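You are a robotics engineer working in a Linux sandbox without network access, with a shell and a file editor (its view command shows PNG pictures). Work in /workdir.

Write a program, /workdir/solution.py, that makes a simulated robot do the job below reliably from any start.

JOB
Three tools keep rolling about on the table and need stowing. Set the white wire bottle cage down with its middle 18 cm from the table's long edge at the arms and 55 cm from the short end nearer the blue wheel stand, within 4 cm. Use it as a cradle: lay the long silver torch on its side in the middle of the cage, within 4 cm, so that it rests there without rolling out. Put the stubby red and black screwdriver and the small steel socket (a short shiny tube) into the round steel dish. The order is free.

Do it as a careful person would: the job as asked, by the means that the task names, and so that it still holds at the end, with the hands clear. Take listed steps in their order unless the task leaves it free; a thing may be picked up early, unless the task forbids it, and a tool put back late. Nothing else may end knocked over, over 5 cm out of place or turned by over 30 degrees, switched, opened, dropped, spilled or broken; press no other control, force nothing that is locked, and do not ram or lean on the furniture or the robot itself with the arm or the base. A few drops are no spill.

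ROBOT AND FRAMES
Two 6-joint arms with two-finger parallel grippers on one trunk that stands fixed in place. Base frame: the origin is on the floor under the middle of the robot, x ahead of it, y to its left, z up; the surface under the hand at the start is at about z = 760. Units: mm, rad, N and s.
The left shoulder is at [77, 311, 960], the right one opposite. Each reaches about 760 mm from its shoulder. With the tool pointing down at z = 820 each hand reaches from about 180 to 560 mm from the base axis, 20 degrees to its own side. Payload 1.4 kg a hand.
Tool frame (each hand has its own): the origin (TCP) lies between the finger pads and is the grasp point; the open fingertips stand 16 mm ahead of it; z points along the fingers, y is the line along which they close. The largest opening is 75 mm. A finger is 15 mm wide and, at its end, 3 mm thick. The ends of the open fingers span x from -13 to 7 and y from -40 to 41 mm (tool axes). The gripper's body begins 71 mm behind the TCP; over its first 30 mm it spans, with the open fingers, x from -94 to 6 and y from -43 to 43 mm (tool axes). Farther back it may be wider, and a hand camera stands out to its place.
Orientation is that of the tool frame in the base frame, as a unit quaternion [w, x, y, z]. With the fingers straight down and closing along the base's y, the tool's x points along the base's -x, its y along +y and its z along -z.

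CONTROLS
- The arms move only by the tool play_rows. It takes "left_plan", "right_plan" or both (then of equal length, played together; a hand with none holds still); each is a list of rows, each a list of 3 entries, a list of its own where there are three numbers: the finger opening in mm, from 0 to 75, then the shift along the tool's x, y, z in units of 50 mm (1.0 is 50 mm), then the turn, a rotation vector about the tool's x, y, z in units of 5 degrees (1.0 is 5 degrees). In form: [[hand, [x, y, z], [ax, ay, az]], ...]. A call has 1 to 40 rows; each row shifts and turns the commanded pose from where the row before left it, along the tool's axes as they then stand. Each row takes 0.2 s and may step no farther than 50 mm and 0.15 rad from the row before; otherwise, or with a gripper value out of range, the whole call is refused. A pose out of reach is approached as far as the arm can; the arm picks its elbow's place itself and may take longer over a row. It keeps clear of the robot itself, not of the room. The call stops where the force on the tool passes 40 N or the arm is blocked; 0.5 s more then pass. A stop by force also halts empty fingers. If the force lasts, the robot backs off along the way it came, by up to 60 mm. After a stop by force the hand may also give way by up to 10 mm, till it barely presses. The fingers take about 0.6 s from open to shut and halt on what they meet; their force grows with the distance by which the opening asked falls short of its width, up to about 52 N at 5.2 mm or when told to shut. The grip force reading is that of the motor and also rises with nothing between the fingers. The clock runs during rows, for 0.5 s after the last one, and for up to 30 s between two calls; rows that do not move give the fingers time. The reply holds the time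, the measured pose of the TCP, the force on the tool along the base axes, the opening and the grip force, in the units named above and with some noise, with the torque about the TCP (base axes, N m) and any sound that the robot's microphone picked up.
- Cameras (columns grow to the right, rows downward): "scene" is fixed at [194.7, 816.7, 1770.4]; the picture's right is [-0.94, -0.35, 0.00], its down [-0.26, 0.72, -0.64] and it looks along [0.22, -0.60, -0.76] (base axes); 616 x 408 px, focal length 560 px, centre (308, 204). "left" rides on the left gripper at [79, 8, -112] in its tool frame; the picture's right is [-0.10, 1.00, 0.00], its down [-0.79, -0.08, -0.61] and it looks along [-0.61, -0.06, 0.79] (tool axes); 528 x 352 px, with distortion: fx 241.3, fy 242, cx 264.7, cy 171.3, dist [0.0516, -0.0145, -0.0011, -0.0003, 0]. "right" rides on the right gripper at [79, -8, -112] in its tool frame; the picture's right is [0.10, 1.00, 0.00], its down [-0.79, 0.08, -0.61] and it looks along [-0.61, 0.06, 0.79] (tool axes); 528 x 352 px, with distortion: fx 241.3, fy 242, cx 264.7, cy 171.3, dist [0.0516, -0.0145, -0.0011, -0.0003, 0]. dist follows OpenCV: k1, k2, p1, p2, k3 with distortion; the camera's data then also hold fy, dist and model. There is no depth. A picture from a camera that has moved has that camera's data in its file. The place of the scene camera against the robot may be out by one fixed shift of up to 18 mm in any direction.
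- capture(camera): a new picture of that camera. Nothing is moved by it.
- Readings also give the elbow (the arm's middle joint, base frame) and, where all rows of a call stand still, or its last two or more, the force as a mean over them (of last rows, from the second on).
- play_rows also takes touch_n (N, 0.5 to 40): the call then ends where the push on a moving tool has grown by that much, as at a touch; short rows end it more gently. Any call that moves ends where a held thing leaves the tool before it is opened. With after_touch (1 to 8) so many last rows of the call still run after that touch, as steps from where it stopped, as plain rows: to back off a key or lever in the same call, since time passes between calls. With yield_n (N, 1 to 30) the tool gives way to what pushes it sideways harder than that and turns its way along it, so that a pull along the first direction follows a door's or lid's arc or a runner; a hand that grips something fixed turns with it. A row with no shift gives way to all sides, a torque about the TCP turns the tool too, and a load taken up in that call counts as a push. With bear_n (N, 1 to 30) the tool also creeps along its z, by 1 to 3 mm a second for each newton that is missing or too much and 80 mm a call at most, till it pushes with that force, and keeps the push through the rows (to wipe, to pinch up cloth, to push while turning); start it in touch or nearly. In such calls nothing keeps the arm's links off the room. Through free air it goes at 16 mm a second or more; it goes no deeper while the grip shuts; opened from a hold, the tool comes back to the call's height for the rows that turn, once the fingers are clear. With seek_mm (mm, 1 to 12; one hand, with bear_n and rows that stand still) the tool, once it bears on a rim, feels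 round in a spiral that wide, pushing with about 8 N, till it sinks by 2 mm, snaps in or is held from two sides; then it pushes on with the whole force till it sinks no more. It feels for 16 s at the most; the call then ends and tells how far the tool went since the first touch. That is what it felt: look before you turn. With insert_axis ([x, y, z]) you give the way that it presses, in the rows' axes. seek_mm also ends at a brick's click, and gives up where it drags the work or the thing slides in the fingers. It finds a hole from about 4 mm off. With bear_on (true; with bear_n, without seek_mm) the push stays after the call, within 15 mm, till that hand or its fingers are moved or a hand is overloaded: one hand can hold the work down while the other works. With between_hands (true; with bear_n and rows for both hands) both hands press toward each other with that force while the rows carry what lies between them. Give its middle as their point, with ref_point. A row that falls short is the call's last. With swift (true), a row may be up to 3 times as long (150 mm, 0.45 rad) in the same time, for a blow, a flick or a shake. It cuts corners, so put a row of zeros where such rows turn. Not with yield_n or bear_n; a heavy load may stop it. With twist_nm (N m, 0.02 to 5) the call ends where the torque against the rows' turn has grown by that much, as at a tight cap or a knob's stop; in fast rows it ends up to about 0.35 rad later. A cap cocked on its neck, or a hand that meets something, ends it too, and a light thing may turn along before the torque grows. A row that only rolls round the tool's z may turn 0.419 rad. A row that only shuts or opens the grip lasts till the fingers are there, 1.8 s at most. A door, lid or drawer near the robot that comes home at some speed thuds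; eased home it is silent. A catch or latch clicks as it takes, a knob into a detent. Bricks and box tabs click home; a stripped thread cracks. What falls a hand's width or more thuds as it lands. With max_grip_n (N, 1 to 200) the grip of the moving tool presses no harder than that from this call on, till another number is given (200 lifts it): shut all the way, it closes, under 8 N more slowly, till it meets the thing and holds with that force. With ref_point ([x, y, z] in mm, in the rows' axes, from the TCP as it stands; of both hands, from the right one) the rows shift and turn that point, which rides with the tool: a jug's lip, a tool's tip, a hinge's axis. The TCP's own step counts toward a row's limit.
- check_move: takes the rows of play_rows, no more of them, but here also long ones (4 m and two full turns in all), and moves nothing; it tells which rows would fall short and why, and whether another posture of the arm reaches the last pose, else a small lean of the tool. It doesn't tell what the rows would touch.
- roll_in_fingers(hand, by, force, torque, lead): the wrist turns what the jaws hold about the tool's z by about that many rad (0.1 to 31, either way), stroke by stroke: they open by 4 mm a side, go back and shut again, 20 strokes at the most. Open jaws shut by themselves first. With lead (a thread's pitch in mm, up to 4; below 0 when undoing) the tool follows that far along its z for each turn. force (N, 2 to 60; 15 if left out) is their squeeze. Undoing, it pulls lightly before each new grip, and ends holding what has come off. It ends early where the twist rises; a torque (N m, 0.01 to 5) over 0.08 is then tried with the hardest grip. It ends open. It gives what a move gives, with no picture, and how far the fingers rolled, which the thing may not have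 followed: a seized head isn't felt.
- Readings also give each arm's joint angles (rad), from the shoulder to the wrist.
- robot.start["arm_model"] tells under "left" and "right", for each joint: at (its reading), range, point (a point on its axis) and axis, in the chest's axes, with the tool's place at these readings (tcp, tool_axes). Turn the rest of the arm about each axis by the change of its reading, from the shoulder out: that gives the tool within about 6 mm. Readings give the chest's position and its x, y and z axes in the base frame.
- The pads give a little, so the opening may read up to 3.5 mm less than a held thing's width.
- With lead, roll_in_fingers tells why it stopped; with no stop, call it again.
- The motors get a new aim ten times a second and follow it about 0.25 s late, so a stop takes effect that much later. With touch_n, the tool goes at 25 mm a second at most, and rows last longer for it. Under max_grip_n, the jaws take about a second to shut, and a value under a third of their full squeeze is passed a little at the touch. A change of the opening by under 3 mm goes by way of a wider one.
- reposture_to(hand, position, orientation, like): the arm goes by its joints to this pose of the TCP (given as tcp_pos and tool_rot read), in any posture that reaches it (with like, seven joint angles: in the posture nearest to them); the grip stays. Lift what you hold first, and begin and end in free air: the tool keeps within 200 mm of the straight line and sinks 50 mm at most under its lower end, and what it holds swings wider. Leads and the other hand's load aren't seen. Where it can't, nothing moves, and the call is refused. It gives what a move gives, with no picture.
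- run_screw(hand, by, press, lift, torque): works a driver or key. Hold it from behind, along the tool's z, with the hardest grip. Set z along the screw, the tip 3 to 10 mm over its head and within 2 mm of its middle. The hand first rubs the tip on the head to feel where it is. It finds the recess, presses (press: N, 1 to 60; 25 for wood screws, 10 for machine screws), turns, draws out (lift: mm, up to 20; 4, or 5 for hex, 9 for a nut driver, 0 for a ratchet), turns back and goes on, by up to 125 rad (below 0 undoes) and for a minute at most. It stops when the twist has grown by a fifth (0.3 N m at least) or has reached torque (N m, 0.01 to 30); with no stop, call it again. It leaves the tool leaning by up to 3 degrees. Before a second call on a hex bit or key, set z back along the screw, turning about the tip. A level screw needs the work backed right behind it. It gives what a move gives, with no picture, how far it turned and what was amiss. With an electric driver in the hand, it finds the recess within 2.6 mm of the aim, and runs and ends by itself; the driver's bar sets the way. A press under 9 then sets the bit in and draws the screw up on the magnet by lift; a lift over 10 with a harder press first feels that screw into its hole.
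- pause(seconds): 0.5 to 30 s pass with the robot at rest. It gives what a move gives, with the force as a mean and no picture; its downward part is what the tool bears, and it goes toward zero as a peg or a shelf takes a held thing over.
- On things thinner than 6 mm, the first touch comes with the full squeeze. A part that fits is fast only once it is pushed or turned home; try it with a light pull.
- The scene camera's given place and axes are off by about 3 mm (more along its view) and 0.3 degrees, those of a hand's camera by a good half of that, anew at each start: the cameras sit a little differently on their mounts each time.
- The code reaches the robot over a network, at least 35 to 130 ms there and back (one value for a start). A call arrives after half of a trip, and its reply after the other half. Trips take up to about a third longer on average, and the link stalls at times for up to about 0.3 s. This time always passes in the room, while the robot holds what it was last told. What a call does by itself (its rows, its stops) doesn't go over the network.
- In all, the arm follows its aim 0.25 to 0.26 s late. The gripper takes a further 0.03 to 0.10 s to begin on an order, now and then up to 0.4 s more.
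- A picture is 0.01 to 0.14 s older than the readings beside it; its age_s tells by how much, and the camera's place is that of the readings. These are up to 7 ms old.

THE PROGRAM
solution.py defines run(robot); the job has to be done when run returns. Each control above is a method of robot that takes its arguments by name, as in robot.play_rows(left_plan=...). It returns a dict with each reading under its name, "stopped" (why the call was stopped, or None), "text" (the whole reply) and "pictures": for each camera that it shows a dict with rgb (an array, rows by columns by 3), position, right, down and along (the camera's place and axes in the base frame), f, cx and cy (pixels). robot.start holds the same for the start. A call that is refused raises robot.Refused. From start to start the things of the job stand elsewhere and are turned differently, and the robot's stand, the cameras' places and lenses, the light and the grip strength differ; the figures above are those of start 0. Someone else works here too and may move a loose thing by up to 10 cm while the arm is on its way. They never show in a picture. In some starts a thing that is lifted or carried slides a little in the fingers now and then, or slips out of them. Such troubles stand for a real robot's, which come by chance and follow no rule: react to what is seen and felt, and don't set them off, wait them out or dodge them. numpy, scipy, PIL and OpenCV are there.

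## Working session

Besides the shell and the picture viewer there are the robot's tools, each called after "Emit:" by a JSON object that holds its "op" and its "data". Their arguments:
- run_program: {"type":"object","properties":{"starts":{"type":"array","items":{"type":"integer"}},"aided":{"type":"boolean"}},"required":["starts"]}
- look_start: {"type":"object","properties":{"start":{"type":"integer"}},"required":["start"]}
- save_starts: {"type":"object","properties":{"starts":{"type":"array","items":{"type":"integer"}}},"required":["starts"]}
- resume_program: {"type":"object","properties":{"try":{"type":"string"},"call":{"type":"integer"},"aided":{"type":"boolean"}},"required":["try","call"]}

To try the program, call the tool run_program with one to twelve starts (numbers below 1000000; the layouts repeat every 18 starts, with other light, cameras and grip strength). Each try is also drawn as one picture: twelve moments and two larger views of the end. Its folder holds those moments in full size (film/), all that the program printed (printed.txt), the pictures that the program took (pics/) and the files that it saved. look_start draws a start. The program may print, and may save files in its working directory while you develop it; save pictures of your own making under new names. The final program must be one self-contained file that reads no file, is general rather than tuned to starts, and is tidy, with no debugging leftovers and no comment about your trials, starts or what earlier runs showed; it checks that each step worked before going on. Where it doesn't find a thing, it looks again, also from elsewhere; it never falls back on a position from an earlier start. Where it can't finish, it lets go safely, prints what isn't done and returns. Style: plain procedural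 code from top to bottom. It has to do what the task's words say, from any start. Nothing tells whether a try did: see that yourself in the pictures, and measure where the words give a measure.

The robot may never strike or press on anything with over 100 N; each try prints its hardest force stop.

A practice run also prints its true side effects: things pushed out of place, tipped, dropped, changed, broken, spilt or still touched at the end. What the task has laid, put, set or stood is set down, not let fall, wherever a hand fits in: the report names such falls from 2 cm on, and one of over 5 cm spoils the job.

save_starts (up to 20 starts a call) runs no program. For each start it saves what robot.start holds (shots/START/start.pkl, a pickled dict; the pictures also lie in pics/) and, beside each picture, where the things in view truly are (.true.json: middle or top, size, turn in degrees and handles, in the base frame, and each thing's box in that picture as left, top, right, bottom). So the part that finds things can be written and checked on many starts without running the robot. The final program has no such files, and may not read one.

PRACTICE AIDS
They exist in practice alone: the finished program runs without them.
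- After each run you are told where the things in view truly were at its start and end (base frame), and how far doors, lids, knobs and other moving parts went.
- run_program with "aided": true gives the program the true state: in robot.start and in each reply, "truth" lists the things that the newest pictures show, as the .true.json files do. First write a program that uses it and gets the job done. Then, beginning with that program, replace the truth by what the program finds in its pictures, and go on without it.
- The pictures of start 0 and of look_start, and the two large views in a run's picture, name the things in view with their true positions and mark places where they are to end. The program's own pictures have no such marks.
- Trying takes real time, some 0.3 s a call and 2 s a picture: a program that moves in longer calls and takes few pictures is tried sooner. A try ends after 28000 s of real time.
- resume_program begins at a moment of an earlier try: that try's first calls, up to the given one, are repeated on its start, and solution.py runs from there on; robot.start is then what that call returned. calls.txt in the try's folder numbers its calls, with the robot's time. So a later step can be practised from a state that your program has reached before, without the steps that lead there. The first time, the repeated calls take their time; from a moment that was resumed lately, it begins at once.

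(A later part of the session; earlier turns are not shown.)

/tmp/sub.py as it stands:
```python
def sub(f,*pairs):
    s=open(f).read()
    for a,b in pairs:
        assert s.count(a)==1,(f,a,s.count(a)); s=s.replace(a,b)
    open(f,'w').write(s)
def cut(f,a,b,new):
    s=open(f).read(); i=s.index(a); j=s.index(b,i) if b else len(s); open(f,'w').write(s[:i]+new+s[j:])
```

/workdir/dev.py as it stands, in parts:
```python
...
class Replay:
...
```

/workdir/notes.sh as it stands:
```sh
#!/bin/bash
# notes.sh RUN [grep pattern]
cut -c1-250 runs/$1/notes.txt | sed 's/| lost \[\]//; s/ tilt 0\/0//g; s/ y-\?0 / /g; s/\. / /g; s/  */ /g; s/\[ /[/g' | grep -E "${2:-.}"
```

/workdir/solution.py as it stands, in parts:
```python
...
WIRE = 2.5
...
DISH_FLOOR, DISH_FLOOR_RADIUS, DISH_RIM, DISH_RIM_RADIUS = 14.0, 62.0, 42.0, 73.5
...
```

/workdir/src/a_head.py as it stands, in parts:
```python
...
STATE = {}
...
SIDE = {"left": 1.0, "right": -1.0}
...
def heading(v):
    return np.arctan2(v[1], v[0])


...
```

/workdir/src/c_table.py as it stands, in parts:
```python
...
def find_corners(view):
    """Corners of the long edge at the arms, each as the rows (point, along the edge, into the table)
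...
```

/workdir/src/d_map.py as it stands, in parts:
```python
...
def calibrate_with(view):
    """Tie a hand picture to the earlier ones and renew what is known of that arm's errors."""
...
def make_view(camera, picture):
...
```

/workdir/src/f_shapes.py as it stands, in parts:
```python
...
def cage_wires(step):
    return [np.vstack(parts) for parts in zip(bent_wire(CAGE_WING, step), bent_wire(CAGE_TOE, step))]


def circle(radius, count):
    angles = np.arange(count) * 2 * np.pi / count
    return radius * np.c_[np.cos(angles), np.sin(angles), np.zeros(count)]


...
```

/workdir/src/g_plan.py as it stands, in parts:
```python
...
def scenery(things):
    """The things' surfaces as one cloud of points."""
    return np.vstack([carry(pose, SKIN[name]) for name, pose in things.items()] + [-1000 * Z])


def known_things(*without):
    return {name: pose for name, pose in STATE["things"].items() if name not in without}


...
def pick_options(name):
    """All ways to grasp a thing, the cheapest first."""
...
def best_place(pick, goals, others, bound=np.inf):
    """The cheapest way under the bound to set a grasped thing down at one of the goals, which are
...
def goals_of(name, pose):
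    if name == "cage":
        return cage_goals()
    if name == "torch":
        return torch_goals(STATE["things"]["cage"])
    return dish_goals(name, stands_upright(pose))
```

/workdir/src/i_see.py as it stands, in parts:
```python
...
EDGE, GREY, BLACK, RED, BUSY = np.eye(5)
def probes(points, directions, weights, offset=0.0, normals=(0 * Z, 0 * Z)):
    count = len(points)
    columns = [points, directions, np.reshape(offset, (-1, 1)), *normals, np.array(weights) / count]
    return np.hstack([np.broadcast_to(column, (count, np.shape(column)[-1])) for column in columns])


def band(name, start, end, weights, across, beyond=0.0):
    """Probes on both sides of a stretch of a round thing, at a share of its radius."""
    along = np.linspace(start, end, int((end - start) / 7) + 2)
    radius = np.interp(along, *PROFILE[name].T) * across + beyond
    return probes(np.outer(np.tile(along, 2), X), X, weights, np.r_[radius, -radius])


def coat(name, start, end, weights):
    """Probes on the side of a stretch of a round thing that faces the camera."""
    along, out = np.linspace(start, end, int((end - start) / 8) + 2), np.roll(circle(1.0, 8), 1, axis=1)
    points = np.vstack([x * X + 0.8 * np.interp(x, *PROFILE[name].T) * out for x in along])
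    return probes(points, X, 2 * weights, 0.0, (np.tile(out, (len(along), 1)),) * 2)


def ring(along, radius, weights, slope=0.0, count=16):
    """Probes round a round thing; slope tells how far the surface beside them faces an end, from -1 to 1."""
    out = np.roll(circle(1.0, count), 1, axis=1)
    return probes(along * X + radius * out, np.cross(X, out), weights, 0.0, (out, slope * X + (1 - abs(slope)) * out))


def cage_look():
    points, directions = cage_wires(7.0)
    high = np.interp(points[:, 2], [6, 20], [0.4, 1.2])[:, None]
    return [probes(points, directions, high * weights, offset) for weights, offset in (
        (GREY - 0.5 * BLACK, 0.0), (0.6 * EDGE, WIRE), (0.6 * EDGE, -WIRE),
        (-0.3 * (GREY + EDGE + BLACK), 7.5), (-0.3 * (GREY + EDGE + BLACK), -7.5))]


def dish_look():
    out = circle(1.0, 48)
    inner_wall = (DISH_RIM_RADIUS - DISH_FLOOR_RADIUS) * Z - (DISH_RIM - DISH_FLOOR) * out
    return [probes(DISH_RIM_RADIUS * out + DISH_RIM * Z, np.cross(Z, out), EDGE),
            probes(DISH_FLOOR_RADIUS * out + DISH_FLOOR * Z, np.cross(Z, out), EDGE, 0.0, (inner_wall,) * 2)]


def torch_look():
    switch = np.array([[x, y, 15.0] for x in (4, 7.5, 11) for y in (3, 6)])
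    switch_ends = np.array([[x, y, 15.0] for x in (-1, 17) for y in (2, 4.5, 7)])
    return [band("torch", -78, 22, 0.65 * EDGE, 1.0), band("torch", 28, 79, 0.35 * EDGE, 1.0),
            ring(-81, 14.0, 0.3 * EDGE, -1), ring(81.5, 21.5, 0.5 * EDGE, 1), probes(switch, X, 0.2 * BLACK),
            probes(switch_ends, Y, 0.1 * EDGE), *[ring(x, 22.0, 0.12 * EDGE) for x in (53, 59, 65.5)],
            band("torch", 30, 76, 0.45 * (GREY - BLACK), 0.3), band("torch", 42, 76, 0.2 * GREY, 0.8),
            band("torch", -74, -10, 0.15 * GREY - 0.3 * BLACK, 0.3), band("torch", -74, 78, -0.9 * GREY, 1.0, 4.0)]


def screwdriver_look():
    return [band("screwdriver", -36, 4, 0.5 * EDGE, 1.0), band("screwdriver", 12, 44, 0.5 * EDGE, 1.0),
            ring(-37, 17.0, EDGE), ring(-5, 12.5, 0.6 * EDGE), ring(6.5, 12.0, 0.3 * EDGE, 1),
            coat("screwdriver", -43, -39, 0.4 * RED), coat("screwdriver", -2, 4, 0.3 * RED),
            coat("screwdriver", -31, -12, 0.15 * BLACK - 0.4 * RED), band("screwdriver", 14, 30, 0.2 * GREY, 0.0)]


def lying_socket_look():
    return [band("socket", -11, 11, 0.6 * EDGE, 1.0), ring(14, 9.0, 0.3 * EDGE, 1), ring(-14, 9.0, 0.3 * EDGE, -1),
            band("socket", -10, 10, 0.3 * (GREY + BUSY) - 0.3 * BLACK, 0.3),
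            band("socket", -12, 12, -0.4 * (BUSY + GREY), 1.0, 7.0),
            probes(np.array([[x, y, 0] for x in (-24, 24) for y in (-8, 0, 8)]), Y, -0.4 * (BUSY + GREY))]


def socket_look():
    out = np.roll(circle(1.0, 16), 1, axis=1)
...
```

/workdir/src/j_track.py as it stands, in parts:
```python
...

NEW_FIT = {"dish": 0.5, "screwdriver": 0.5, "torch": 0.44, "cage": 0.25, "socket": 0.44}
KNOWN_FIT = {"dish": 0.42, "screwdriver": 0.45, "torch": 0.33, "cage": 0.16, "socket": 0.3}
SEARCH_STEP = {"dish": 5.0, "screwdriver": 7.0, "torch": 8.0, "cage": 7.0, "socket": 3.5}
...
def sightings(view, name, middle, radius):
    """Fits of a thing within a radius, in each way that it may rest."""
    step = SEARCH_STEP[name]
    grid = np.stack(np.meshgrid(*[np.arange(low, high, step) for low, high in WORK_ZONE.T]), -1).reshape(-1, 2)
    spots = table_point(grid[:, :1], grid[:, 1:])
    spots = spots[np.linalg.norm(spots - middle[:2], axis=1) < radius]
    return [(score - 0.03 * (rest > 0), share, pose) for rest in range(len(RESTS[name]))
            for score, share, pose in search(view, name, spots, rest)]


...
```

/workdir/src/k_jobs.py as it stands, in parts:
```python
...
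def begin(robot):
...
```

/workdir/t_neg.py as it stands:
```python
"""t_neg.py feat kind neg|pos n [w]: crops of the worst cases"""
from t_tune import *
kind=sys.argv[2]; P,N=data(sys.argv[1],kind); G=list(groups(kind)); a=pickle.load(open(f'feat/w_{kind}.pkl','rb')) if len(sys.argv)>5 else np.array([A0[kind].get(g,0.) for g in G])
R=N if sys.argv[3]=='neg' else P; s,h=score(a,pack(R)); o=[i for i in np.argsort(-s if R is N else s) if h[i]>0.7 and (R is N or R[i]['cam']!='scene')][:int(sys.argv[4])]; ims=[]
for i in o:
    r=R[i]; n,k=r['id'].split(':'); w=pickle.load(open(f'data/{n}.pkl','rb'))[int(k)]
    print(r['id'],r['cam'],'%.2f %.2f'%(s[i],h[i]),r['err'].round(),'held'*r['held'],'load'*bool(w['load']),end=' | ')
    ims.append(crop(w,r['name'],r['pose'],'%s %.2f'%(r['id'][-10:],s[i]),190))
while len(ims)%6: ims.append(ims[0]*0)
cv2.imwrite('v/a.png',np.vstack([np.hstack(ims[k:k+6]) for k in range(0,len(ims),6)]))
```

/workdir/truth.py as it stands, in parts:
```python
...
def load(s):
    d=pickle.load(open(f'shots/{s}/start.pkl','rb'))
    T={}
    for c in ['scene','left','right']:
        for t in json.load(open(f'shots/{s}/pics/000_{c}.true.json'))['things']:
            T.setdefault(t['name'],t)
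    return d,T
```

View /workdir/v/a.png

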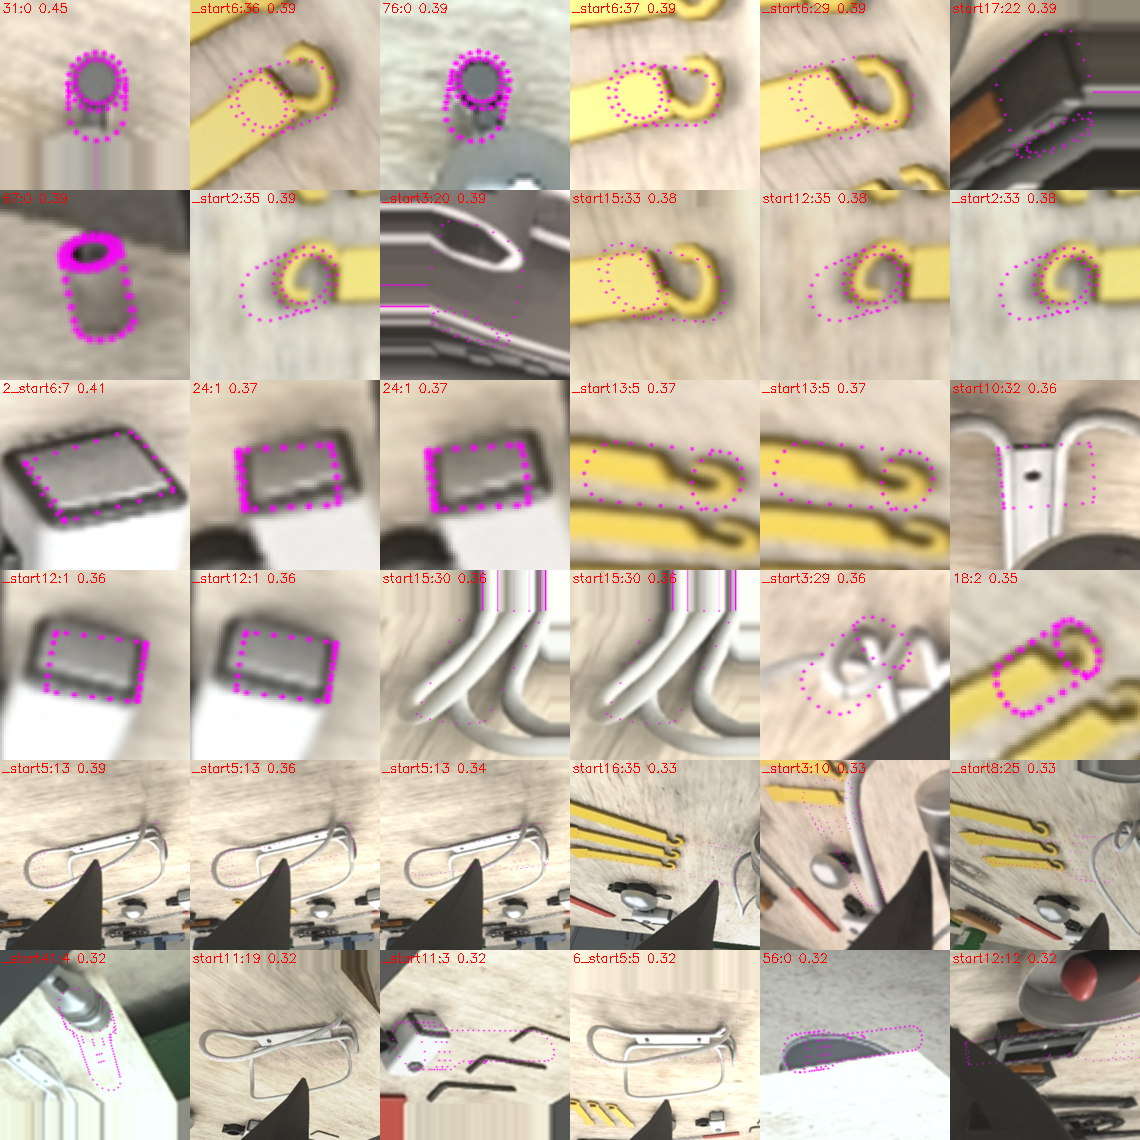

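```bash
cd /workdir; export OMP_NUM_THREADS=1; python - <<'E'
from sub import *
cut('src/i_see.py','def cage_look','LOOKS = ','''def cage_look():
    points, directions = cage_wires(7.0)
    high = np.interp(points[:, 2], [6, 20], [0.4, 1.2])[:, None]
    beside = -0.4 * GREY - 0.35 * (EDGE + BLACK)
    return [probes(points, directions, high * weights, offset) for weights, offset in (
        (GREY - 0.5 * BLACK, 0.0), (0.6 * EDGE, WIRE), (0.6 * EDGE, -WIRE), (beside, 7.5), (beside, -7.5))]


def dish_look():
    out = circle(1.0, 48)
    inner_wall = (DISH_RIM_RADIUS - DISH_FLOOR_RADIUS) * Z - (DISH_RIM - DISH_FLOOR) * out
    return [probes(DISH_RIM_RADIUS * out + DISH_RIM * Z, np.cross(Z, out), 1.3 * EDGE),
            probes(DISH_FLOOR_RADIUS * out + DISH_FLOOR * Z, np.cross(Z, out), 0.7 * EDGE, 0.0, (inner_wall,) * 2)]


def torch_look():
    switch = np.array([[x, y, 15.0] for x in (4, 7.5, 11) for y in (3, 6)])
    switch_ends = np.array([[x, y, 15.0] for x in (-1, 17) for y in (2, 4.5, 7)])
    return [band("torch", -78, 22, 0.85 * EDGE, 1.0), band("torch", 28, 79, 0.1 * EDGE, 1.0),
            ring(-81, 14.0, 0.3 * EDGE, -1), ring(81.5, 21.5, 0.85 * EDGE, 1), probes(switch, X, 0.2 * BLACK),
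            probes(switch_ends, Y, 0.2 * EDGE), *[ring(x, 22.0, 0.07 * EDGE) for x in (53, 59, 65.5)],
            band("torch", 30, 76, 0.4 * GREY - 0.1 * BLACK, 0.3), band("torch", 42, 76, -0.15 * GREY - 0.25 * BLACK, 0.8),
            band("torch", -74, -10, 0.25 * GREY - 0.1 * EDGE, 0.3), band("torch", -74, -10, -0.2 * BLACK, 0.7),
            band("torch", -74, 78, -0.75 * GREY, 1.0, 4.0)]


def screwdriver_look():
    return [band("screwdriver", -36, 4, 0.45 * EDGE, 1.0), band("screwdriver", 12, 44, 0.3 * EDGE, 1.0),
            ring(-37, 17.0, 0.85 * EDGE), ring(-5, 12.5, 0.45 * EDGE), ring(6.5, 12.0, 0.45 * EDGE, 1),
            ring(-44, 9.0, 0.2 * RED, -0.6), coat("screwdriver", -43, -39, 0.35 * RED),
            coat("screwdriver", -2, 4, 0.55 * RED), coat("screwdriver", -31, -12, 0.25 * BLACK - 0.55 * RED),
            band("screwdriver", 14, 30, 0.15 * BUSY, 0.0)]


def lying_socket_look():
    return [band("socket", -11, 11, 0.4 * EDGE, 1.0), ring(14, 9.0, 0.45 * EDGE, 1), ring(-14, 9.0, 0.45 * EDGE, -1),
            band("socket", -10, 10, 0.35 * GREY - 0.55 * BLACK + 0.2 * BUSY, 0.3),
            band("socket", -10, 10, -0.4 * GREY - 0.35 * BLACK, 0.7), band("socket", -16, 16, -0.35 * BUSY, 1.0, 16.0),
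            probes(np.array([[x, y, 0] for x in (-24, 24) for y in (-8, 0, 8)]), Y, -0.2 * GREY)]


def socket_look():
    out = np.roll(circle(1.0, 16), 1, axis=1)
    return [ring(14, 9.0, 0.35 * EDGE, 1, 20), ring(14, 6.8, 0.35 * EDGE, 1, 20), ring(-14, 9.0, 0.8 * EDGE, -1),
            band("socket", -11, 11, 0.4 * EDGE, 1.0), band("socket", 13, 14, 0.1 * GREY + 0.15 * BLACK, 0.5),
            band("socket", -10, -3, 0.1 * GREY - 0.3 * BLACK, 0.4), probes(17 * out + 10 * X, np.cross(X, out), -0.2 * BUSY)]


''')
sub('src/j_track.py',
('NEW_FIT = {"dish": 0.5, "screwdriver": 0.5, "torch": 0.44, "cage": 0.25, "socket": 0.44}','NEW_FIT = {"dish": 0.53, "screwdriver": 0.49, "torch": 0.4, "cage": 0.25, "socket": 0.44}'),
('KNOWN_FIT = {"dish": 0.42, "screwdriver": 0.45, "torch": 0.33,','KNOWN_FIT = {"dish": 0.42, "screwdriver": 0.45, "torch": 0.32,'),
('score - 0.03 * (rest > 0)','score - 0.03 * (name == "cage" and rest > 0)'))
E
./build.sh devsrc/log.py; cat t_dry.py
```

```text
1842 solution.py
"""t_dry.py RUN: observe on logged pictures, crops of all bad sightings"""
from t_det import *
L=pickle.load(open(f'runs/{sys.argv[1]}/log.pkl','rb'))
class R(Replay):
    def capture(s,camera): return s.next
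r=R(L[0][1]); begin(r)
import dev
n=0; ims=[]; G=begin.__globals__; _look=look
def look2(c):
    global V
    V=_look(c); return V
G['look']=look2
for i,e in enumerate(L):
    if e[0]=='capture':
        STATE['reading']=e[3]; r.next=e[2]; t=time.time(); seen=observe(e[1],n<5); n+=1
        T=true_things({t['name']:t for t in e[2]['truth']})
        for k in seen:
            p=STATE['things'][k]; err=np.linalg.norm(p[0]-T[k][0]) if k in T else -1
            if err>6 or k not in T: ims.append(crop(V,k,p,'%d %s %.2f e%.0f'%(i,k[:4],STATE['trust'][k],err),260)); print(i,k,p[0],p[1][2],err)
montage(ims,'v/a.png',4,1.0)
```

Emit:
{"op": "run_program", "data": {"starts": [5,7,21,17,0], "aided": true}}

```text
start 5: the program ran to its end; ended at 536 s after 245 calls; force stops 0; side effects: none; picture: runs/018_start5/film.png
truly, at the start (base frame, mm): bottle cage middle [615.0, 172.0, 794.0], turned -126.0 degrees; table front strip top [499.0, 53.0, 760.0], turned -135.0 degrees; torch middle [421.0, 84.0, 782.0], turned 55.0 degrees; stubby screwdriver middle [266.0, -55.0, 776.0], turned 103.0 degrees; parts dish top [409.0, -139.0, 774.0], turned -40.0 degrees; 13 mm socket middle [192.0, -102.0, 774.0], turned -104.0 degrees; steel parts dish middle [409.0, -139.0, 781.0], turned -40.0 degrees; worn brake pad middle [412.0, -331.0, 765.0], turned -145.0 degrees; left pedal middle [502.0, -247.0, 772.0], turned -123.0 degrees; left pedal spindle middle [472.0, -294.0, 772.0], turned to -0.0 degrees (shut 0.0, open 360.0); new brake pad middle [453.0, -374.0, 765.0], turned -136.0 degrees; 16-tooth sprocket middle [332.0, -417.0, 761.0], turned -135.0 degrees; tyre lever middle [643.0, -132.0, 764.0], turned -51.0 degrees
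truly, at the end (base frame, mm): bottle cage middle [550.0, 20.0, 794.0], turned -146.0 degrees; table front strip top [499.0, 53.0, 760.0], turned -135.0 degrees; torch middle [530.0, 6.0, 786.0], turned -145.0 degrees; stubby screwdriver middle [393.0, -136.0, 790.0], turned 100.0 degrees; parts dish top [409.0, -139.0, 774.0], turned -40.0 degrees; 13 mm socket middle [192.0, -102.0, 774.0], turned -104.0 degrees; 16-tooth sprocket middle [332.0, -417.0, 761.0], turned -135.0 degrees; 18-tooth sprocket middle [407.0, -477.0, 761.0], turned -115.0 degrees; jockey wheel middle [140.0, -530.0, 767.0], turned -115.0 degrees; jockey wheel middle [185.0, -584.0, 767.0], turned -135.0 degrees; worn brake pad middle [412.0, -331.0, 765.0], turned -145.0 degrees; new brake pad middle [453.0, -374.0, 765.0], turned -136.0 degrees; gear tray middle [107.0, -587.0, 777.0], turned 125.0 degrees; worn brake pad middle [498.0, -421.0, 765.0], turned -127.0 degrees; 21-tooth sprocket middle [481.0, -537.0, 761.0], turned -95.0 degrees; left pedal spindle middle [472.0, -294.0, 772.0], turned to -0.0 degrees (shut 0.0, open 360.0)
truly, parts that move: left pedal spindle turns from 0 (shut) to 360 (open) degrees: -0 at the start, -0 to -0 on the way, -0 at the end; bell lever turns from 0 (shut) to 20 (open) degrees: -0 at the start, -0 to -0 on the way, -0 at the end; right pedal spindle turns from 0 (shut) to 360 (open) degrees: -0 at the start, -0 to -0 on the way, -0 at the end
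Trouble: could not line up with the socket.
Trouble: could not line up with the socket.
Trouble: could not line up with the socket.
Trouble: could not line up with the socket.
Trouble: could not line up with the socket.
Not done: the socket is not seen in its place.

start 7: the program ran to its end; ended at 304 s after 180 calls; force stops 0; side effects: none; picture: runs/018_start7/film.png
truly, at the start (base frame, mm): bottle cage middle [703.0, 262.0, 794.0], turned 103.0 degrees; table front strip top [498.0, 53.0, 760.0], turned -135.0 degrees; torch middle [435.0, 115.0, 782.0], turned 57.0 degrees; stubby screwdriver middle [246.0, -92.0, 776.0], turned -120.0 degrees; parts dish top [407.0, -124.0, 774.0], turned -135.0 degrees; 13 mm socket middle [234.0, -216.0, 774.0], turned -85.0 degrees; steel parts dish middle [407.0, -124.0, 781.0], turned -135.0 degrees; worn brake pad middle [412.0, -331.0, 765.0], turned -145.0 degrees; left pedal middle [502.0, -247.0, 772.0], turned -123.0 degrees; left pedal spindle middle [472.0, -294.0, 772.0], turned to -0.0 degrees (shut 0.0, open 360.0); new brake pad middle [453.0, -374.0, 765.0], turned -136.0 degrees; 16-tooth sprocket middle [332.0, -417.0, 761.0], turned -135.0 degrees; right pedal spindle middle [542.0, -352.0, 772.0], turned to -0.0 degrees (shut 0.0, open 360.0); right pedal middle [587.0, -318.0, 772.0], turned -143.0 degrees; worn brake pad middle [498.0, -421.0, 765.0], turned -127.0 degrees; tyre lever middle [643.0, -131.0, 764.0], turned -51.0 degrees
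truly, at the end (base frame, mm): bottle cage middle [546.0, 19.0, 794.0], turned 84.0 degrees; table front strip top [498.0, 53.0, 760.0], turned -135.0 degrees; torch middle [548.0, 42.0, 786.0], turned 83.0 degrees; stubby screwdriver middle [392.0, -123.0, 790.0], turned -119.0 degrees; parts dish top [407.0, -124.0, 774.0], turned -135.0 degrees; 13 mm socket middle [426.0, -139.0, 788.0], turned -98.0 degrees; 16-tooth sprocket middle [332.0, -417.0, 761.0], turned -135.0 degrees; 18-tooth sprocket middle [407.0, -477.0, 761.0], turned -115.0 degrees; worn brake pad middle [412.0, -331.0, 765.0], turned -145.0 degrees; new brake pad middle [453.0, -374.0, 765.0], turned -136.0 degrees; jockey wheel middle [185.0, -584.0, 767.0], turned -135.0 degrees; worn brake pad middle [498.0, -421.0, 765.0], turned -127.0 degrees; 21-tooth sprocket middle [481.0, -537.0, 761.0], turned -95.0 degrees; left pedal spindle middle [472.0, -294.0, 772.0], turned to -0.0 degrees (shut 0.0, open 360.0); new brake pad middle [538.0, -464.0, 765.0], turned -118.0 degrees; gear tray middle [107.0, -587.0, 777.0], turned 125.0 degrees
truly, parts that move: left pedal spindle turns from 0 (shut) to 360 (open) degrees: -0 at the start, -0 to -0 on the way, -0 at the end; right pedal spindle turns from 0 (shut) to 360 (open) degrees: -0 at the start, -0 to -0 on the way, -0 at the end; bell lever turns from 0 (shut) to 20 (open) degrees: -0 at the start, -0 to -0 on the way, -0 at the end; lamp key slides from 0 (shut) to 2 (open) mm: -0 at the start, -0 to -0 on the way, -0 at the end; derailleur clamp band turns from 0 (shut) to 100 (open) degrees: 0 at the start, 0 to 0 on the way, 0 at the end

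start 21: the program ran to its end; ended at 359 s after 219 calls; force stops 0; side effects: none; picture: runs/018_start21/film.png
truly, at the start (base frame, mm): bottle cage middle [696.0, 94.0, 794.0], turned 40.0 degrees; table front strip top [534.0, 18.0, 760.0], turned -135.0 degrees; torch middle [424.0, 33.0, 782.0], turned 62.0 degrees; stubby screwdriver middle [317.0, -71.0, 776.0], turned -42.0 degrees; parts dish top [453.0, -158.0, 774.0], turned 27.0 degrees; 13 mm socket middle [271.0, -337.0, 774.0], turned -178.0 degrees; steel parts dish middle [453.0, -158.0, 781.0], turned 27.0 degrees; worn brake pad middle [448.0, -367.0, 765.0], turned -145.0 degrees; left pedal spindle middle [507.0, -330.0, 772.0], turned to -0.0 degrees (shut 0.0, open 360.0); left pedal middle [537.0, -283.0, 772.0], turned -123.0 degrees; 16-tooth sprocket middle [368.0, -452.0, 761.0], turned -135.0 degrees; new brake pad middle [489.0, -409.0, 765.0], turned -136.0 degrees; right pedal spindle middle [578.0, -387.0, 772.0], turned to -0.0 degrees (shut 0.0, open 360.0); worn brake pad middle [533.0, -456.0, 765.0], turned -127.0 degrees; right pedal middle [622.0, -353.0, 772.0], turned -143.0 degrees
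truly, at the end (base frame, mm): bottle cage middle [585.0, -18.0, 794.0], turned 84.0 degrees; table front strip top [534.0, 18.0, 760.0], turned -135.0 degrees; torch middle [586.0, 6.0, 787.0], turned 83.0 degrees; stubby screwdriver middle [449.0, -172.0, 790.0], turned -39.0 degrees; parts dish top [453.0, -158.0, 774.0], turned 27.0 degrees; 13 mm socket middle [472.0, -142.0, 788.0], turned 162.0 degrees; 16-tooth sprocket middle [368.0, -452.0, 761.0], turned -135.0 degrees; jockey wheel middle [176.0, -565.0, 767.0], turned -115.0 degrees; jockey wheel middle [221.0, -620.0, 767.0], turned -135.0 degrees; derailleur clamp band middle [133.0, -626.0, 790.0], turned to 0.0 degrees (shut 0.0, open 100.0); 18-tooth sprocket middle [442.0, -513.0, 761.0], turned -115.0 degrees; worn brake pad middle [448.0, -367.0, 765.0], turned -145.0 degrees; gear tray middle [142.0, -623.0, 777.0], turned 125.0 degrees; new brake pad middle [489.0, -409.0, 765.0], turned -136.0 degrees; front derailleur middle [113.0, -645.0, 782.0], turned -135.0 degrees; derailleur cage middle [79.0, -659.0, 806.0], slid to -0.0 (shut 0.0, open 12.0)
truly, parts that move: left pedal spindle turns from 0 (shut) to 360 (open) degrees: -0 at the start, -0 to -0 on the way, -0 at the end; right pedal spindle turns from 0 (shut) to 360 (open) degrees: -0 at the start, -0 to -0 on the way, -0 at the end; bell lever turns from 0 (shut) to 20 (open) degrees: -0 at the start, -0 to -0 on the way, -0 at the end; derailleur clamp band turns from 0 (shut) to 100 (open) degrees: 0 at the start, 0 to 0 on the way, 0 at the end; lamp key slides from 0 (shut) to 2 (open) mm: -0 at the start, -0 to -0 on the way, -0 at the end; derailleur cage slides from 0 (shut) to 12 (open) mm: -0 at the start, -0 to -0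 on the way, -0 at the end

start 17: the program ran to its end; ended at 261 s after 153 calls; force stops 0; side effects: none; picture: runs/018_start17/film.png
truly, at the start (base frame, mm): bottle cage middle [252.0, 577.0, 794.0], turned -42.0 degrees; table front strip top [315.0, 390.0, 760.0], turned -90.0 degrees; torch middle [250.0, 350.0, 782.0], turned -90.0 degrees; stubby screwdriver middle [248.0, 35.0, 776.0], turned -121.0 degrees; parts dish top [363.0, 176.0, 774.0], turned 92.0 degrees; 13 mm socket middle [324.0, -34.0, 774.0], turned 22.0 degrees; steel parts dish middle [363.0, 176.0, 781.0], turned 92.0 degrees; worn brake pad middle [526.0, 57.0, 765.0], turned -100.0 degrees; 16-tooth sprocket middle [530.0, -60.0, 761.0], turned -90.0 degrees; left pedal spindle middle [542.0, 125.0, 772.0], turned to -0.0 degrees (shut 0.0, open 360.0); left pedal middle [530.0, 180.0, 772.0], turned -78.0 degrees; tyre lever middle [548.0, 362.0, 764.0], turned -6.0 degrees; new brake pad middle [585.0, 56.0, 765.0], turned -91.0 degrees; tyre lever middle [554.0, 399.0, 764.0], turned 1.0 degrees; tyre lever middle [560.0, 435.0, 764.0], turned 8.0 degrees; bell lever middle [526.0, 518.0, 777.0], turned to -0.0 degrees (shut 0.0, open 20.0)
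truly, at the end (base frame, mm): bottle cage middle [367.0, 400.0, 794.0], turned -60.0 degrees; table front strip top [315.0, 390.0, 760.0], turned -90.0 degrees; torch middle [380.0, 380.0, 786.0], turned -61.0 degrees; stubby screwdriver middle [372.0, 160.0, 790.0], turned -120.0 degrees; parts dish top [363.0, 176.0, 774.0], turned 92.0 degrees; 13 mm socket middle [330.0, 178.0, 788.0], turned 143.0 degrees; derailleur cage middle [472.0, -410.0, 806.0], slid to -0.0 (shut 0.0, open 12.0); saddle middle [479.0, -570.0, 793.0], turned -167.0 degrees; derailleur clamp band middle [486.0, -349.0, 790.0], turned to 0.0 degrees (shut 0.0, open 100.0); front derailleur middle [486.0, -376.0, 782.0], turned -90.0 degrees; gear tray middle [491.0, -340.0, 777.0], turned 170.0 degrees; jockey wheel middle [474.0, -276.0, 767.0], turned -70.0 degrees; derailleur cable arm middle [568.0, -408.0, 802.0], turned to -0.0 degrees (shut 0.0, open 25.0); bell lever middle [526.0, 518.0, 777.0], turned to -0.0 degrees (shut 0.0, open 20.0); steel parts dish middle [363.0, 176.0, 781.0], turned 92.0 degrees; tyre lever middle [554.0, 399.0, 764.0], turned 1.0 degrees
truly, parts that move: left pedal spindle turns from 0 (shut) to 360 (open) degrees: -0 at the start, -0 to -0 on the way, -0 at the end; bell lever turns from 0 (shut) to 20 (open) degrees: -0 at the start, -0 to -0 on the way, -0 at the end; derailleur cage slides from 0 (shut) to 12 (open) mm: -0 at the start, -0 to -0 on the way, -0 at the end; derailleur clamp band turns from 0 (shut) to 100 (open) degrees: 0 at the start, 0 to 0 on the way, 0 at the end; derailleur cable arm turns from 0 (shut) to 25 (open) degrees: -0 at the start, -0 to -0 on the way, -0 at the end; lamp key slides from 0 (shut) to 2 (open) mm: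 -0 at the start, -0 to -0 on the way, -0 at the end; right pedal spindle turns from 0 (shut) to 360 (open) degrees: -0 at the start, -0 to -0 on the way, -0 at the end

start 0: the program ran to its end; ended at 320 s after 174 calls; force stops 0; side effects: none; picture: runs/018_start0/film.png
truly, at the start (base frame, mm): bottle cage middle [722.0, 216.0, 794.0], turned 103.0 degrees; table front strip top [534.0, 18.0, 760.0], turned -135.0 degrees; torch middle [400.0, 18.0, 782.0], turned -145.0 degrees; stubby screwdriver middle [278.0, -117.0, 776.0], turned -70.0 degrees; parts dish top [472.0, -152.0, 774.0], turned -45.0 degrees; 13 mm socket middle [354.0, -214.0, 774.0], turned 31.0 degrees; steel parts dish middle [472.0, -152.0, 781.0], turned -45.0 degrees; worn brake pad middle [448.0, -367.0, 765.0], turned -145.0 degrees; left pedal middle [537.0, -283.0, 772.0], turned -123.0 degrees; left pedal spindle middle [507.0, -330.0, 772.0], turned to -0.0 degrees (shut 0.0, open 360.0); 16-tooth sprocket middle [368.0, -452.0, 761.0], turned -135.0 degrees; new brake pad middle [489.0, -409.0, 765.0], turned -136.0 degrees; right pedal spindle middle [578.0, -387.0, 772.0], turned to -0.0 degrees (shut 0.0, open 360.0); worn brake pad middle [533.0, -456.0, 765.0], turned -127.0 degrees; right pedal middle [622.0, -353.0, 772.0], turned -143.0 degrees; tyre lever middle [679.0, -167.0, 764.0], turned -51.0 degrees
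truly, at the end (base frame, mm): bottle cage middle [585.0, -24.0, 794.0], turned 87.0 degrees; table front strip top [534.0, 18.0, 760.0], turned -135.0 degrees; torch middle [584.0, 1.0, 785.0], turned 85.0 degrees; stubby screwdriver middle [487.0, -154.0, 790.0], turned -27.0 degrees; parts dish top [472.0, -152.0, 774.0], turned -45.0 degrees; 13 mm socket middle [462.0, -186.0, 788.0], turned -166.0 degrees; 16-tooth sprocket middle [368.0, -452.0, 761.0], turned -135.0 degrees; jockey wheel middle [176.0, -565.0, 767.0], turned -115.0 degrees; 18-tooth sprocket middle [442.0, -513.0, 761.0], turned -115.0 degrees; jockey wheel middle [221.0, -620.0, 767.0], turned -135.0 degrees; worn brake pad middle [448.0, -367.0, 765.0], turned -145.0 degrees; new brake pad middle [489.0, -409.0, 765.0], turned -136.0 degrees; derailleur clamp band middle [133.0, -626.0, 790.0], turned to 0.0 degrees (shut 0.0, open 100.0); gear tray middle [142.0, -623.0, 777.0], turned 125.0 degrees; worn brake pad middle [533.0, -456.0, 765.0], turned -127.0 degrees; left pedal spindle middle [507.0, -330.0, 772.0], turned to -0.0 degrees (shut 0.0, open 360.0)
truly, parts that move: left pedal spindle turns from 0 (shut) to 360 (open) degrees: -0 at the start, -0 to -0 on the way, -0 at the end; right pedal spindle turns from 0 (shut) to 360 (open) degrees: -0 at the start, -0 to -0 on the way, -0 at the end; derailleur clamp band turns from 0 (shut) to 100 (open) degrees: 0 at the start, 0 to 0 on the way, 0 at the end; derailleur cage slides from 0 (shut) to 12 (open) mm: -0 at the start, -0 to -0 on the way, -0 at the end; derailleur cable arm turns from 0 (shut) to 25 (open) degrees: -0 at the start, -0 to -0 on the way, -0 at the end; bell lever turns from 0 (shut) to 20 (open) degrees: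 -0 at the start, -0 to -0 on the way, -0 at the end
```

```bash
cd /workdir; ./notes.sh 018_start5 | head -70 | cut -c1-200
```

```text
7 t=12 see scene 11s | dish 0.65 | scre 0.72 e[2 -2 -2] y-1 tilt 6/0 | torc 0.50 e[1 1 -2] tilt 3/0 | cage 0.41 e[1 -1 0] | lost ['socket']
10 t=28 see left 5s | cage 0.49 e[1 -1 0] | lost ['socket']
13 t=35 see left 7s | dish 0.66 e[-1 1 0] | scre 0.63 e[2 -2 -2] y-1 tilt 6/0 | torc 0.57 e[0 1 -2] tilt 3/0 | cage 0.48 e[0 -1 0] | lost ['socket']
17 t=50 see right 6s | dish 0.73 e[0 1 0] | scre 0.74 e[1 -1 -2] y-1 tilt 6/0 | torc 0.55 e[0 0 -2] tilt 3/0 | cage 0.48 e[0 -1 0] | lost ['socket']
20 t=58 see right 5s | scre 0.78 e[1 -1 -2] y-1 tilt 6/0 | torc 0.44 e[0 0 -2] tilt 3/0 | lost ['socket']
25 t=71 see left 3s | cage 0.52 e[0 -1 0] | lost ['socket']
27 t=71 see scene 7s | dish 0.69 | scre 0.75 e[1 -1 -2] y-1 tilt 6/0 | torc 0.48 e[0 0 -2] tilt 3/0 | cage 0.51 e[0 -1 0] | lost ['socket']
30 t=83 see left 4s | dish 0.69 e[-1 2 0] | torc 0.57 e[0 1 -2] tilt 3/0 | cage 0.49 e[0 -1 0] | lost ['socket']
32 t=83 see scene 6s | dish 0.66 e[-1 2 0] | scre 0.73 e[1 -1 -2] y-1 tilt 6/0 | torc 0.54 e[0 1 -2] tilt 3/0 | cage 0.45 e[0 -1 0] | lost ['socket']
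36 t=102 see right 4s | dish 0.73 e[-1 2 0] | scre 0.80 e[1 -1 -2] y-1 tilt 6/0 | torc 0.54 e[-1 1 -2] tilt 3/0 | cage 0.47 e[0 -1 0] | lost ['socket']
38 t=102 see scene 6s | dish 0.69 e[-1 2 0] | scre 0.76 e[1 -1 -2] y-1 tilt 6/0 | torc 0.52 e[-1 1 -2] tilt 3/0 | cage 0.44 e[0 -1 0] | lost ['socket']
41 t=115 see right 2s | scre 0.70 e[1 -1 -2] y-1 tilt 6/0 | cage 0.36 e[0 -1 0] | lost ['socket']
43 t=115 see scene 6s | dish 0.68 e[-1 2 0] | scre 0.71 e[1 -1 -2] y-1 tilt 6/0 | torc 0.51 e[0 1 -2] tilt 3/0 | cage 0.38 e[0 -1 0] | lost ['socket']
47 t=130 see left 2s | dish 0.58 | cage 0.44 e[0 -2 0] | lost ['socket']
49 t=130 see scene 6s | dish 0.62 | scre 0.71 e[1 -1 -2] y-1 tilt 6/0 | torc 0.51 e[0 1 -2] tilt 3/0 | cage 0.47 e[0 -2 0] | lost ['socket']
53 t=148 see right 3s | dish 0.61 e[-1 2 0] | torc 0.53 e[0 1 -2] tilt 3/0 | cage 0.43 e[0 -2 0] | lost ['socket']
55 t=148 see scene 6s | dish 0.60 e[-1 2 0] | torc 0.51 e[0 1 -2] tilt 3/0 | cage 0.42 e[0 -1 0] | lost ['socket']
58 t=160 see right 2s | dish 0.64 e[-1 1 0] | torc 0.47 e[0 0 -2] tilt 3/0 | sock 0.68 e[1 1 0] 
59 t=160 PICK screwdriver right at [-26 0 5.] lean (0, 0) cost 0.0 open 64.0 
62 t=167 see right 1s | scre 0.76 e[0 -1 -2] y-1 tilt 6/0 | torc 0.51 e[0 0 -2] tilt 3/0 | sock 0.62 e[0 1 0] 
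67 t=171 see right 1s | scre 0.74 e[1 -1 -2] y-1 tilt 6/0 MOVED 67 [254 -121 774.] | torc 0.52 e[-1 -1 -2] tilt 3/0 | sock 0.59 e[1 1 0] 
71 t=176 PICK screwdriver right at [-26 0 5.] lean (0, 0) cost 0.0 open 64.0 
74 t=181 see right 0s | dish 0.64 e[-1 1 0] | scre 0.78 e[1 -1 -2] y-1 tilt 6/0 | sock 0.56 e[1 1 0] 
80 t=184 see right 0s | dish 0.62 e[-2 1 0] | scre 0.78 e[1 0 -2] y-1 tilt 6/0 | torc 0.46 e[-1 -1 -2] tilt 3/0 
87 t=190 close_in short 0.6 [-0.2 -0.6 0.2] F [-2.0, -2.2, -0.8]
93 t=194 grip screwdriver [0.7 0.8] tcp moved [0 0 -1.] rot [-0 1 1.] e[1 -1 -2] y1 tilt 7/0 gap 34.9
94 t=194 see right+scene 2s | dish 0.63 e[-1 1 0] | torc 0.50 e[-1 -1 -2] tilt 3/0 | cage 0.41 e[0 -1 0] 
95 t=194 PLACE [398 -161 794.] lean (1, 0) open 53.0 
99 t=199 grip screwdriver [0.7 0.8] tcp moved [0 -0 -1.] rot [-0 -0 1.] e[2 -1 -2] tilt 5/1 gap 34.9
100 t=199 see right+scene 3s | dish 0.67 e[-1 1 0] | torc 0.49 e[-1 -1 -2] tilt 3/0 | cage 0.42 e[0 -1 0] | sock 0.56 e[1 1 0] 
101 t=199 PLACE [399 -160 794.] lean (1, 0) open 53.0 
110 t=209 close_in short 2.5 [-0.9 -0.6 2.3] F [-1.7, 0.0, 9.0]
117 t=215 see right 1s | dish 0.77 e[0 1 0] | scre 0.76 e[0 -1 -2] y-1 tilt 6/0 | cage 0.39 e[0 -1 0] | sock 0.53 e[1 1 0] 
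118 t=215 PICK socket right at [7 -0 0.] lean (0, 0) cost 0.0 open 48.0 
121 t=224 see right 0s 
124 t=226 see right 1s | torc 0.43 e[-1 -1 -2] tilt 3/0 | sock 0.64 e[1 1 0] 
125 t=226 PICK socket right at [7 -0 0.] lean (0, 0) cost 1.0 open 48.0 
128 t=232 see right 0s 
131 t=235 see right 1s | torc 0.39 e[-1 -1 -2] y-1 tilt 3/0 | sock 0.65 e[1 1 0] 
132 t=235 PICK socket right at [7 -0 0.] lean (0, 0) cost 2.0 open 48.0 
135 t=240 see right 0s 
138 t=243 see right 1s | torc 0.37 e[-1 -1 -2] y-1 tilt 3/0 | sock 0.64 e[1 1 0] 
139 t=243 PICK socket right at [7 -0 0.] lean (0, 0) cost 3.0 open 48.0 
142 t=249 see right 0s 
143 t=249 MISHAP could not line up with the socket
144 t=249 PICK cage left at [60 -37 58.] lean (30, 5) cost 1.3 open 35.0 
148 t=265 see left 2s | cage 0.49 e[0 -1 0] | lost ['socket']
154 t=270 see left 2s | cage 0.54 e[0 -1 0] | lost ['socket']
158 t=276 close_in short 1.0 [-0.4 0.7 -0.5] F [-3.9, 1.6, 1.9]
164 t=280 grip cage [0.5 0.9] tcp moved [0 0 -1.] rot [2 -1 0.] e[0 -1 0] tilt 0/1 gap 4.3
165 t=280 see left+scene 3s | dish 0.70 | scre 0.76 e[0 -1 -2] y-1 tilt 6/0 | torc 0.38 e[-1 -1 -2] y-1 tilt 3/0 | sock 0.41 e[0 1 0] 
166 t=280 PLACE [476 16 817.] lean (30, 6) open 35.0 
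170 t=285 grip cage [0.5 0.9] tcp moved [0 -0 -1.] rot [0 -0 -0.] e[-1 0 0] tilt 1/1 gap 4.3
171 t=285 see left+scene 2s | dish 0.64 e[-1 1 0] | scre 0.76 e[0 -1 -2] y-1 tilt 6/0 | torc 0.42 e[0 -1 -2] tilt 3/0 | sock 0.40 e[0 1 0] 
172 t=285 PLACE [476 16 816.] lean (30, 7) open 35.0 
185 t=297 close_in short 1.0 [0.9 -0.4 0.3] F [2.7, -3.7, 2.9]
192 t=303 see left 1s | torc 0.49 e[0 -1 -2] tilt 3/0 | cage 0.61 e[-1 0 0] 
193 t=303 PICK torch left at [75 -0 2.] lean (10, 0) cost 0.3 open 74.0 
196 t=312 see left 1s | torc 0.50 e[0 -1 -2] tilt 3/0 | cage 0.56 e[-1 0 0] 
201 t=316 see left 1s | torc 0.50 e[-1 0 -2] tilt 3/0 | cage 0.52 e[-1 0 0] 
208 t=322 close_in short 1.2 [-0.6 -0.3 -1 ] F [-0.4, 0.0, 1.1]
214 t=326 grip torch [0.5 0.6] tcp moved [-2 -0 -1.] rot [0 -1 -1.] e[-1 1 -4] tilt 4/1 gap 43.5
215 t=326 see left+scene 2s | dish 0.63 e[-1 1 0] | scre 0.76 e[0 -1 -2] y-1 tilt 6/0 | cage 0.51 e[-1 0 0] | sock 0.40 e[0 1 0] 
216 t=326 PLACE [471 -33 790.] lean (12, 9) open 74.0 
221 t=342 grip torch [0.6 0.8] tcp moved [0 1 0.] rot [0 1 -0.] e[1 1 -3] tilt 2/8 gap 43.4
222 t=342 see left+scene 2s | dish 0.59 e[0 1 0] | scre 0.76 e[0 -1 -2] y-1 tilt 6/0 | cage 0.48 e[-1 0 0] 
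223 t=342 PLACE [471 -34 790.] lean (13, 9) open 74.0 
234 t=353 close_in short 2.4 [-1.3 1.1 -1.7] F [-1.9, 2.4, -0.6]
241 t=358 see left 2s | dish 0.62 e[0 2 0] | scre 0.71 e[1 -2 -2] tilt 6/0 | torc 0.43 e[0 3 -2] y4 tilt 3/7 | lost ['cage']
245 t=374 see right 1s | torc 0.44 e[0 2 -2] y2 tilt 3/7 | cage 0.60 e[0 0 0] 
```

```bash
cd /workdir; cat pics.py | head -20; python pics.py 018_start5 120 123 127 57; ./notes.sh 018_start5 'PICK sock|MISHAP' | cut -c1-120
```

```text
"""pics.py RUN i j k...: logged captures with the beliefs after them drawn in"""
from t_det import *
def states(run):
    L=pickle.load(open(f'runs/{run}/log.pkl','rb')); return L
if __name__=='__main__':
    L=states(sys.argv[1]); want=[int(a) for a in sys.argv[2:]]; begin(Replay(L[0][1])); ims=[]
    caps=[i for i,e in enumerate(L) if e[0]=='capture']
    want=[max(c for c in caps if c<=w) for w in want]
    for n,i in enumerate(caps):
        if i>max(want): break
        e=L[i]; STATE['reading']=e[3]; STATE['load']=e[4]; v=make_view(e[1],e[2]['pictures'][e[1]])
        if e[1] in SIDE: calibrate_with(v)
        if i in want:
            im=np.ascontiguousarray(v['rgb'][:,:,::-1]); nxt=L[caps[min(n+1,len(caps)-1)]]
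            for k,p in nxt[5].items(): draw(v,k,p,im,(255,0,255))
            ld=nxt[4] or e[4]
            if e[4]: draw(v,ld['name'],compose(tool_pose(ld['hand']),ld['grip']),im,(0,200,0))
            im=cv2.resize(im,(528,352)); cv2.putText(im,str(i),(5,20),0,0.7,(0,0,255),2); ims.append(im)
    montage(ims,'v/a.png',3 if len(ims)>4 else 2,1.0)
118 t=215 PICK socket right at [7 -0 0.] lean (0, 0) cost 0.0 open 48.0 
125 t=226 PICK socket right at [7 -0 0.] lean (0, 0) cost 1.0 open 48.0 
132 t=235 PICK socket right at [7 -0 0.] lean (0, 0) cost 2.0 open 48.0 
139 t=243 PICK socket right at [7 -0 0.] lean (0, 0) cost 3.0 open 48.0 
143 t=249 MISHAP could not line up with the socket
246 t=374 PICK socket right at [7 -0 0.] lean (0, 0) cost 4.0 open 48.0 
253 t=384 PICK socket right at [7 -0 0.] lean (0, 0) cost 5.0 open 48.0 
260 t=393 PICK socket right at [7 -0 0.] lean (0, 0) cost 6.0 open 48.0 
267 t=402 PICK socket right at [7 -0 0.] lean (0, 0) cost 7.0 open 48.0 
271 t=408 MISHAP could not line up with the socket
275 t=410 PICK socket right at [7 -0 0.] lean (0, 0) cost 8.0 open 48.0 
282 t=419 PICK socket right at [7 -0 0.] lean (0, 0) cost 9.0 open 48.0 
289 t=427 PICK socket right at [7 -0 0.] lean (0, 0) cost 10.0 open 48.0 
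296 t=436 PICK socket right at [7 -0 0.] lean (0, 0) cost 11.0 open 48.0 
300 t=442 MISHAP could not line up with the socket
304 t=445 PICK socket right at [7 -0 0.] lean (0, 0) cost 12.0 open 48.0 
311 t=454 PICK socket right at [7 -0 0.] lean (0, 0) cost 13.0 open 48.0 
318 t=463 PICK socket right at [7 -0 0.] lean (0, 0) cost 14.0 open 48.0 
325 t=472 PICK socket right at [7 -0 0.] lean (0, 0) cost 15.0 open 48.0 
329 t=478 MISHAP could not line up with the socket
333 t=481 PICK socket right at [7 -0 0.] lean (0, 0) cost 16.0 open 48.0 
340 t=490 PICK socket right at [7 -0 0.] lean (0, 0) cost 17.0 open 48.0 
347 t=499 PICK socket right at [7 -0 0.] lean (0, 0) cost 18.0 open 48.0 
354 t=508 PICK socket right at [7 -0 0.] lean (0, 0) cost 19.0 open 48.0 
358 t=514 MISHAP could not line up with the socket
```

View /workdir/v/a.png

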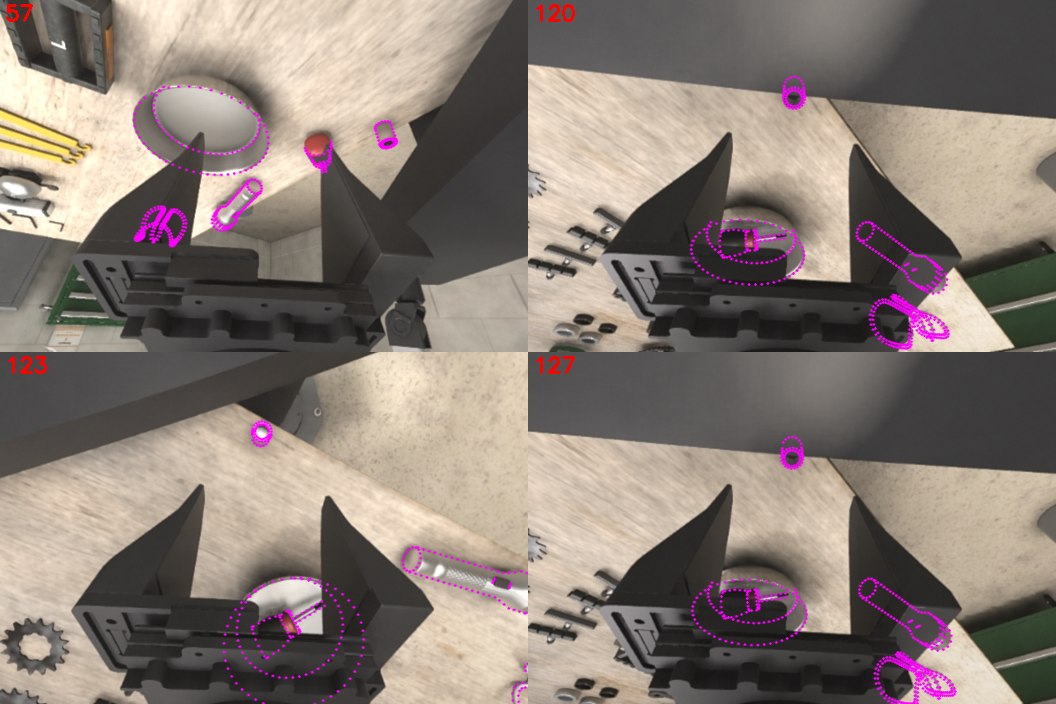

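```bash
cd /workdir; export OMP_NUM_THREADS=1; cat > t_at.py <<'E'
"""at(run,i): the program's state at log entry i"""
from t_det import *
def at(run,upto):
    L=pickle.load(open(f'runs/{run}/log.pkl','rb')); begin(Replay(L[0][1]))
    for i,e in enumerate(L):
        if e[0]=='capture':
            STATE['things'],STATE['trust'],STATE['load']=dict(e[5]),dict(e[6]),e[4]
            if i>upto: break
            STATE['reading']=e[3]; v=make_view(e[1],e[2]['pictures'][e[1]])
            if e[1] in SIDE: calibrate_with(v)
    STATE['table']=find_corners(STATE['views'][0])[0][0]
    return L
def lean(t): return round(np.degrees(np.arccos(-t[1][2,2]))),round(np.degrees(heading(t[1][:,2]))),round(np.degrees(heading(t[1][:,0])))
E
cat > /tmp/a.py <<'E'
from t_at import *
at('018_start5',117)
print(STATE['things']['socket'][0]); P=pick_options('socket'); print(len(P))
G=goals_of('socket',STATE['things']['socket']); o=scenery(known_things('socket'))
for p in P[:40]:
    b=best_place(p,G,o); print(p['hand'],lean(p['tool']),'%.2f'%p['cost'],p['opening'],b and round(b[0],2))
E
PYTHONPATH=. python /tmp/a.py
```

```text
Traceback (most recent call last):
  File "/tmp/a.py", line 1, in <module>
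    from t_at import *
  File "/workdir/t_at.py", line 2, in <module>
    from t_det import *
  File "/workdir/t_det.py", line 2, in <module>
    from dev import *
  File "/workdir/dev.py", line 2, in <module>
    for f in sorted(glob.glob('/workdir/src/*.py')): exec(compile(open(f).read(),f,'exec'))
                                                     ~~~~^^^^^^^^^^^^^^^^^^^^^^^^^^^^^^^^^^
  File "/workdir/src/a_head.py", line 6, in <module>
    import cv2
ModuleNotFoundError: No module named 'cv2'
```

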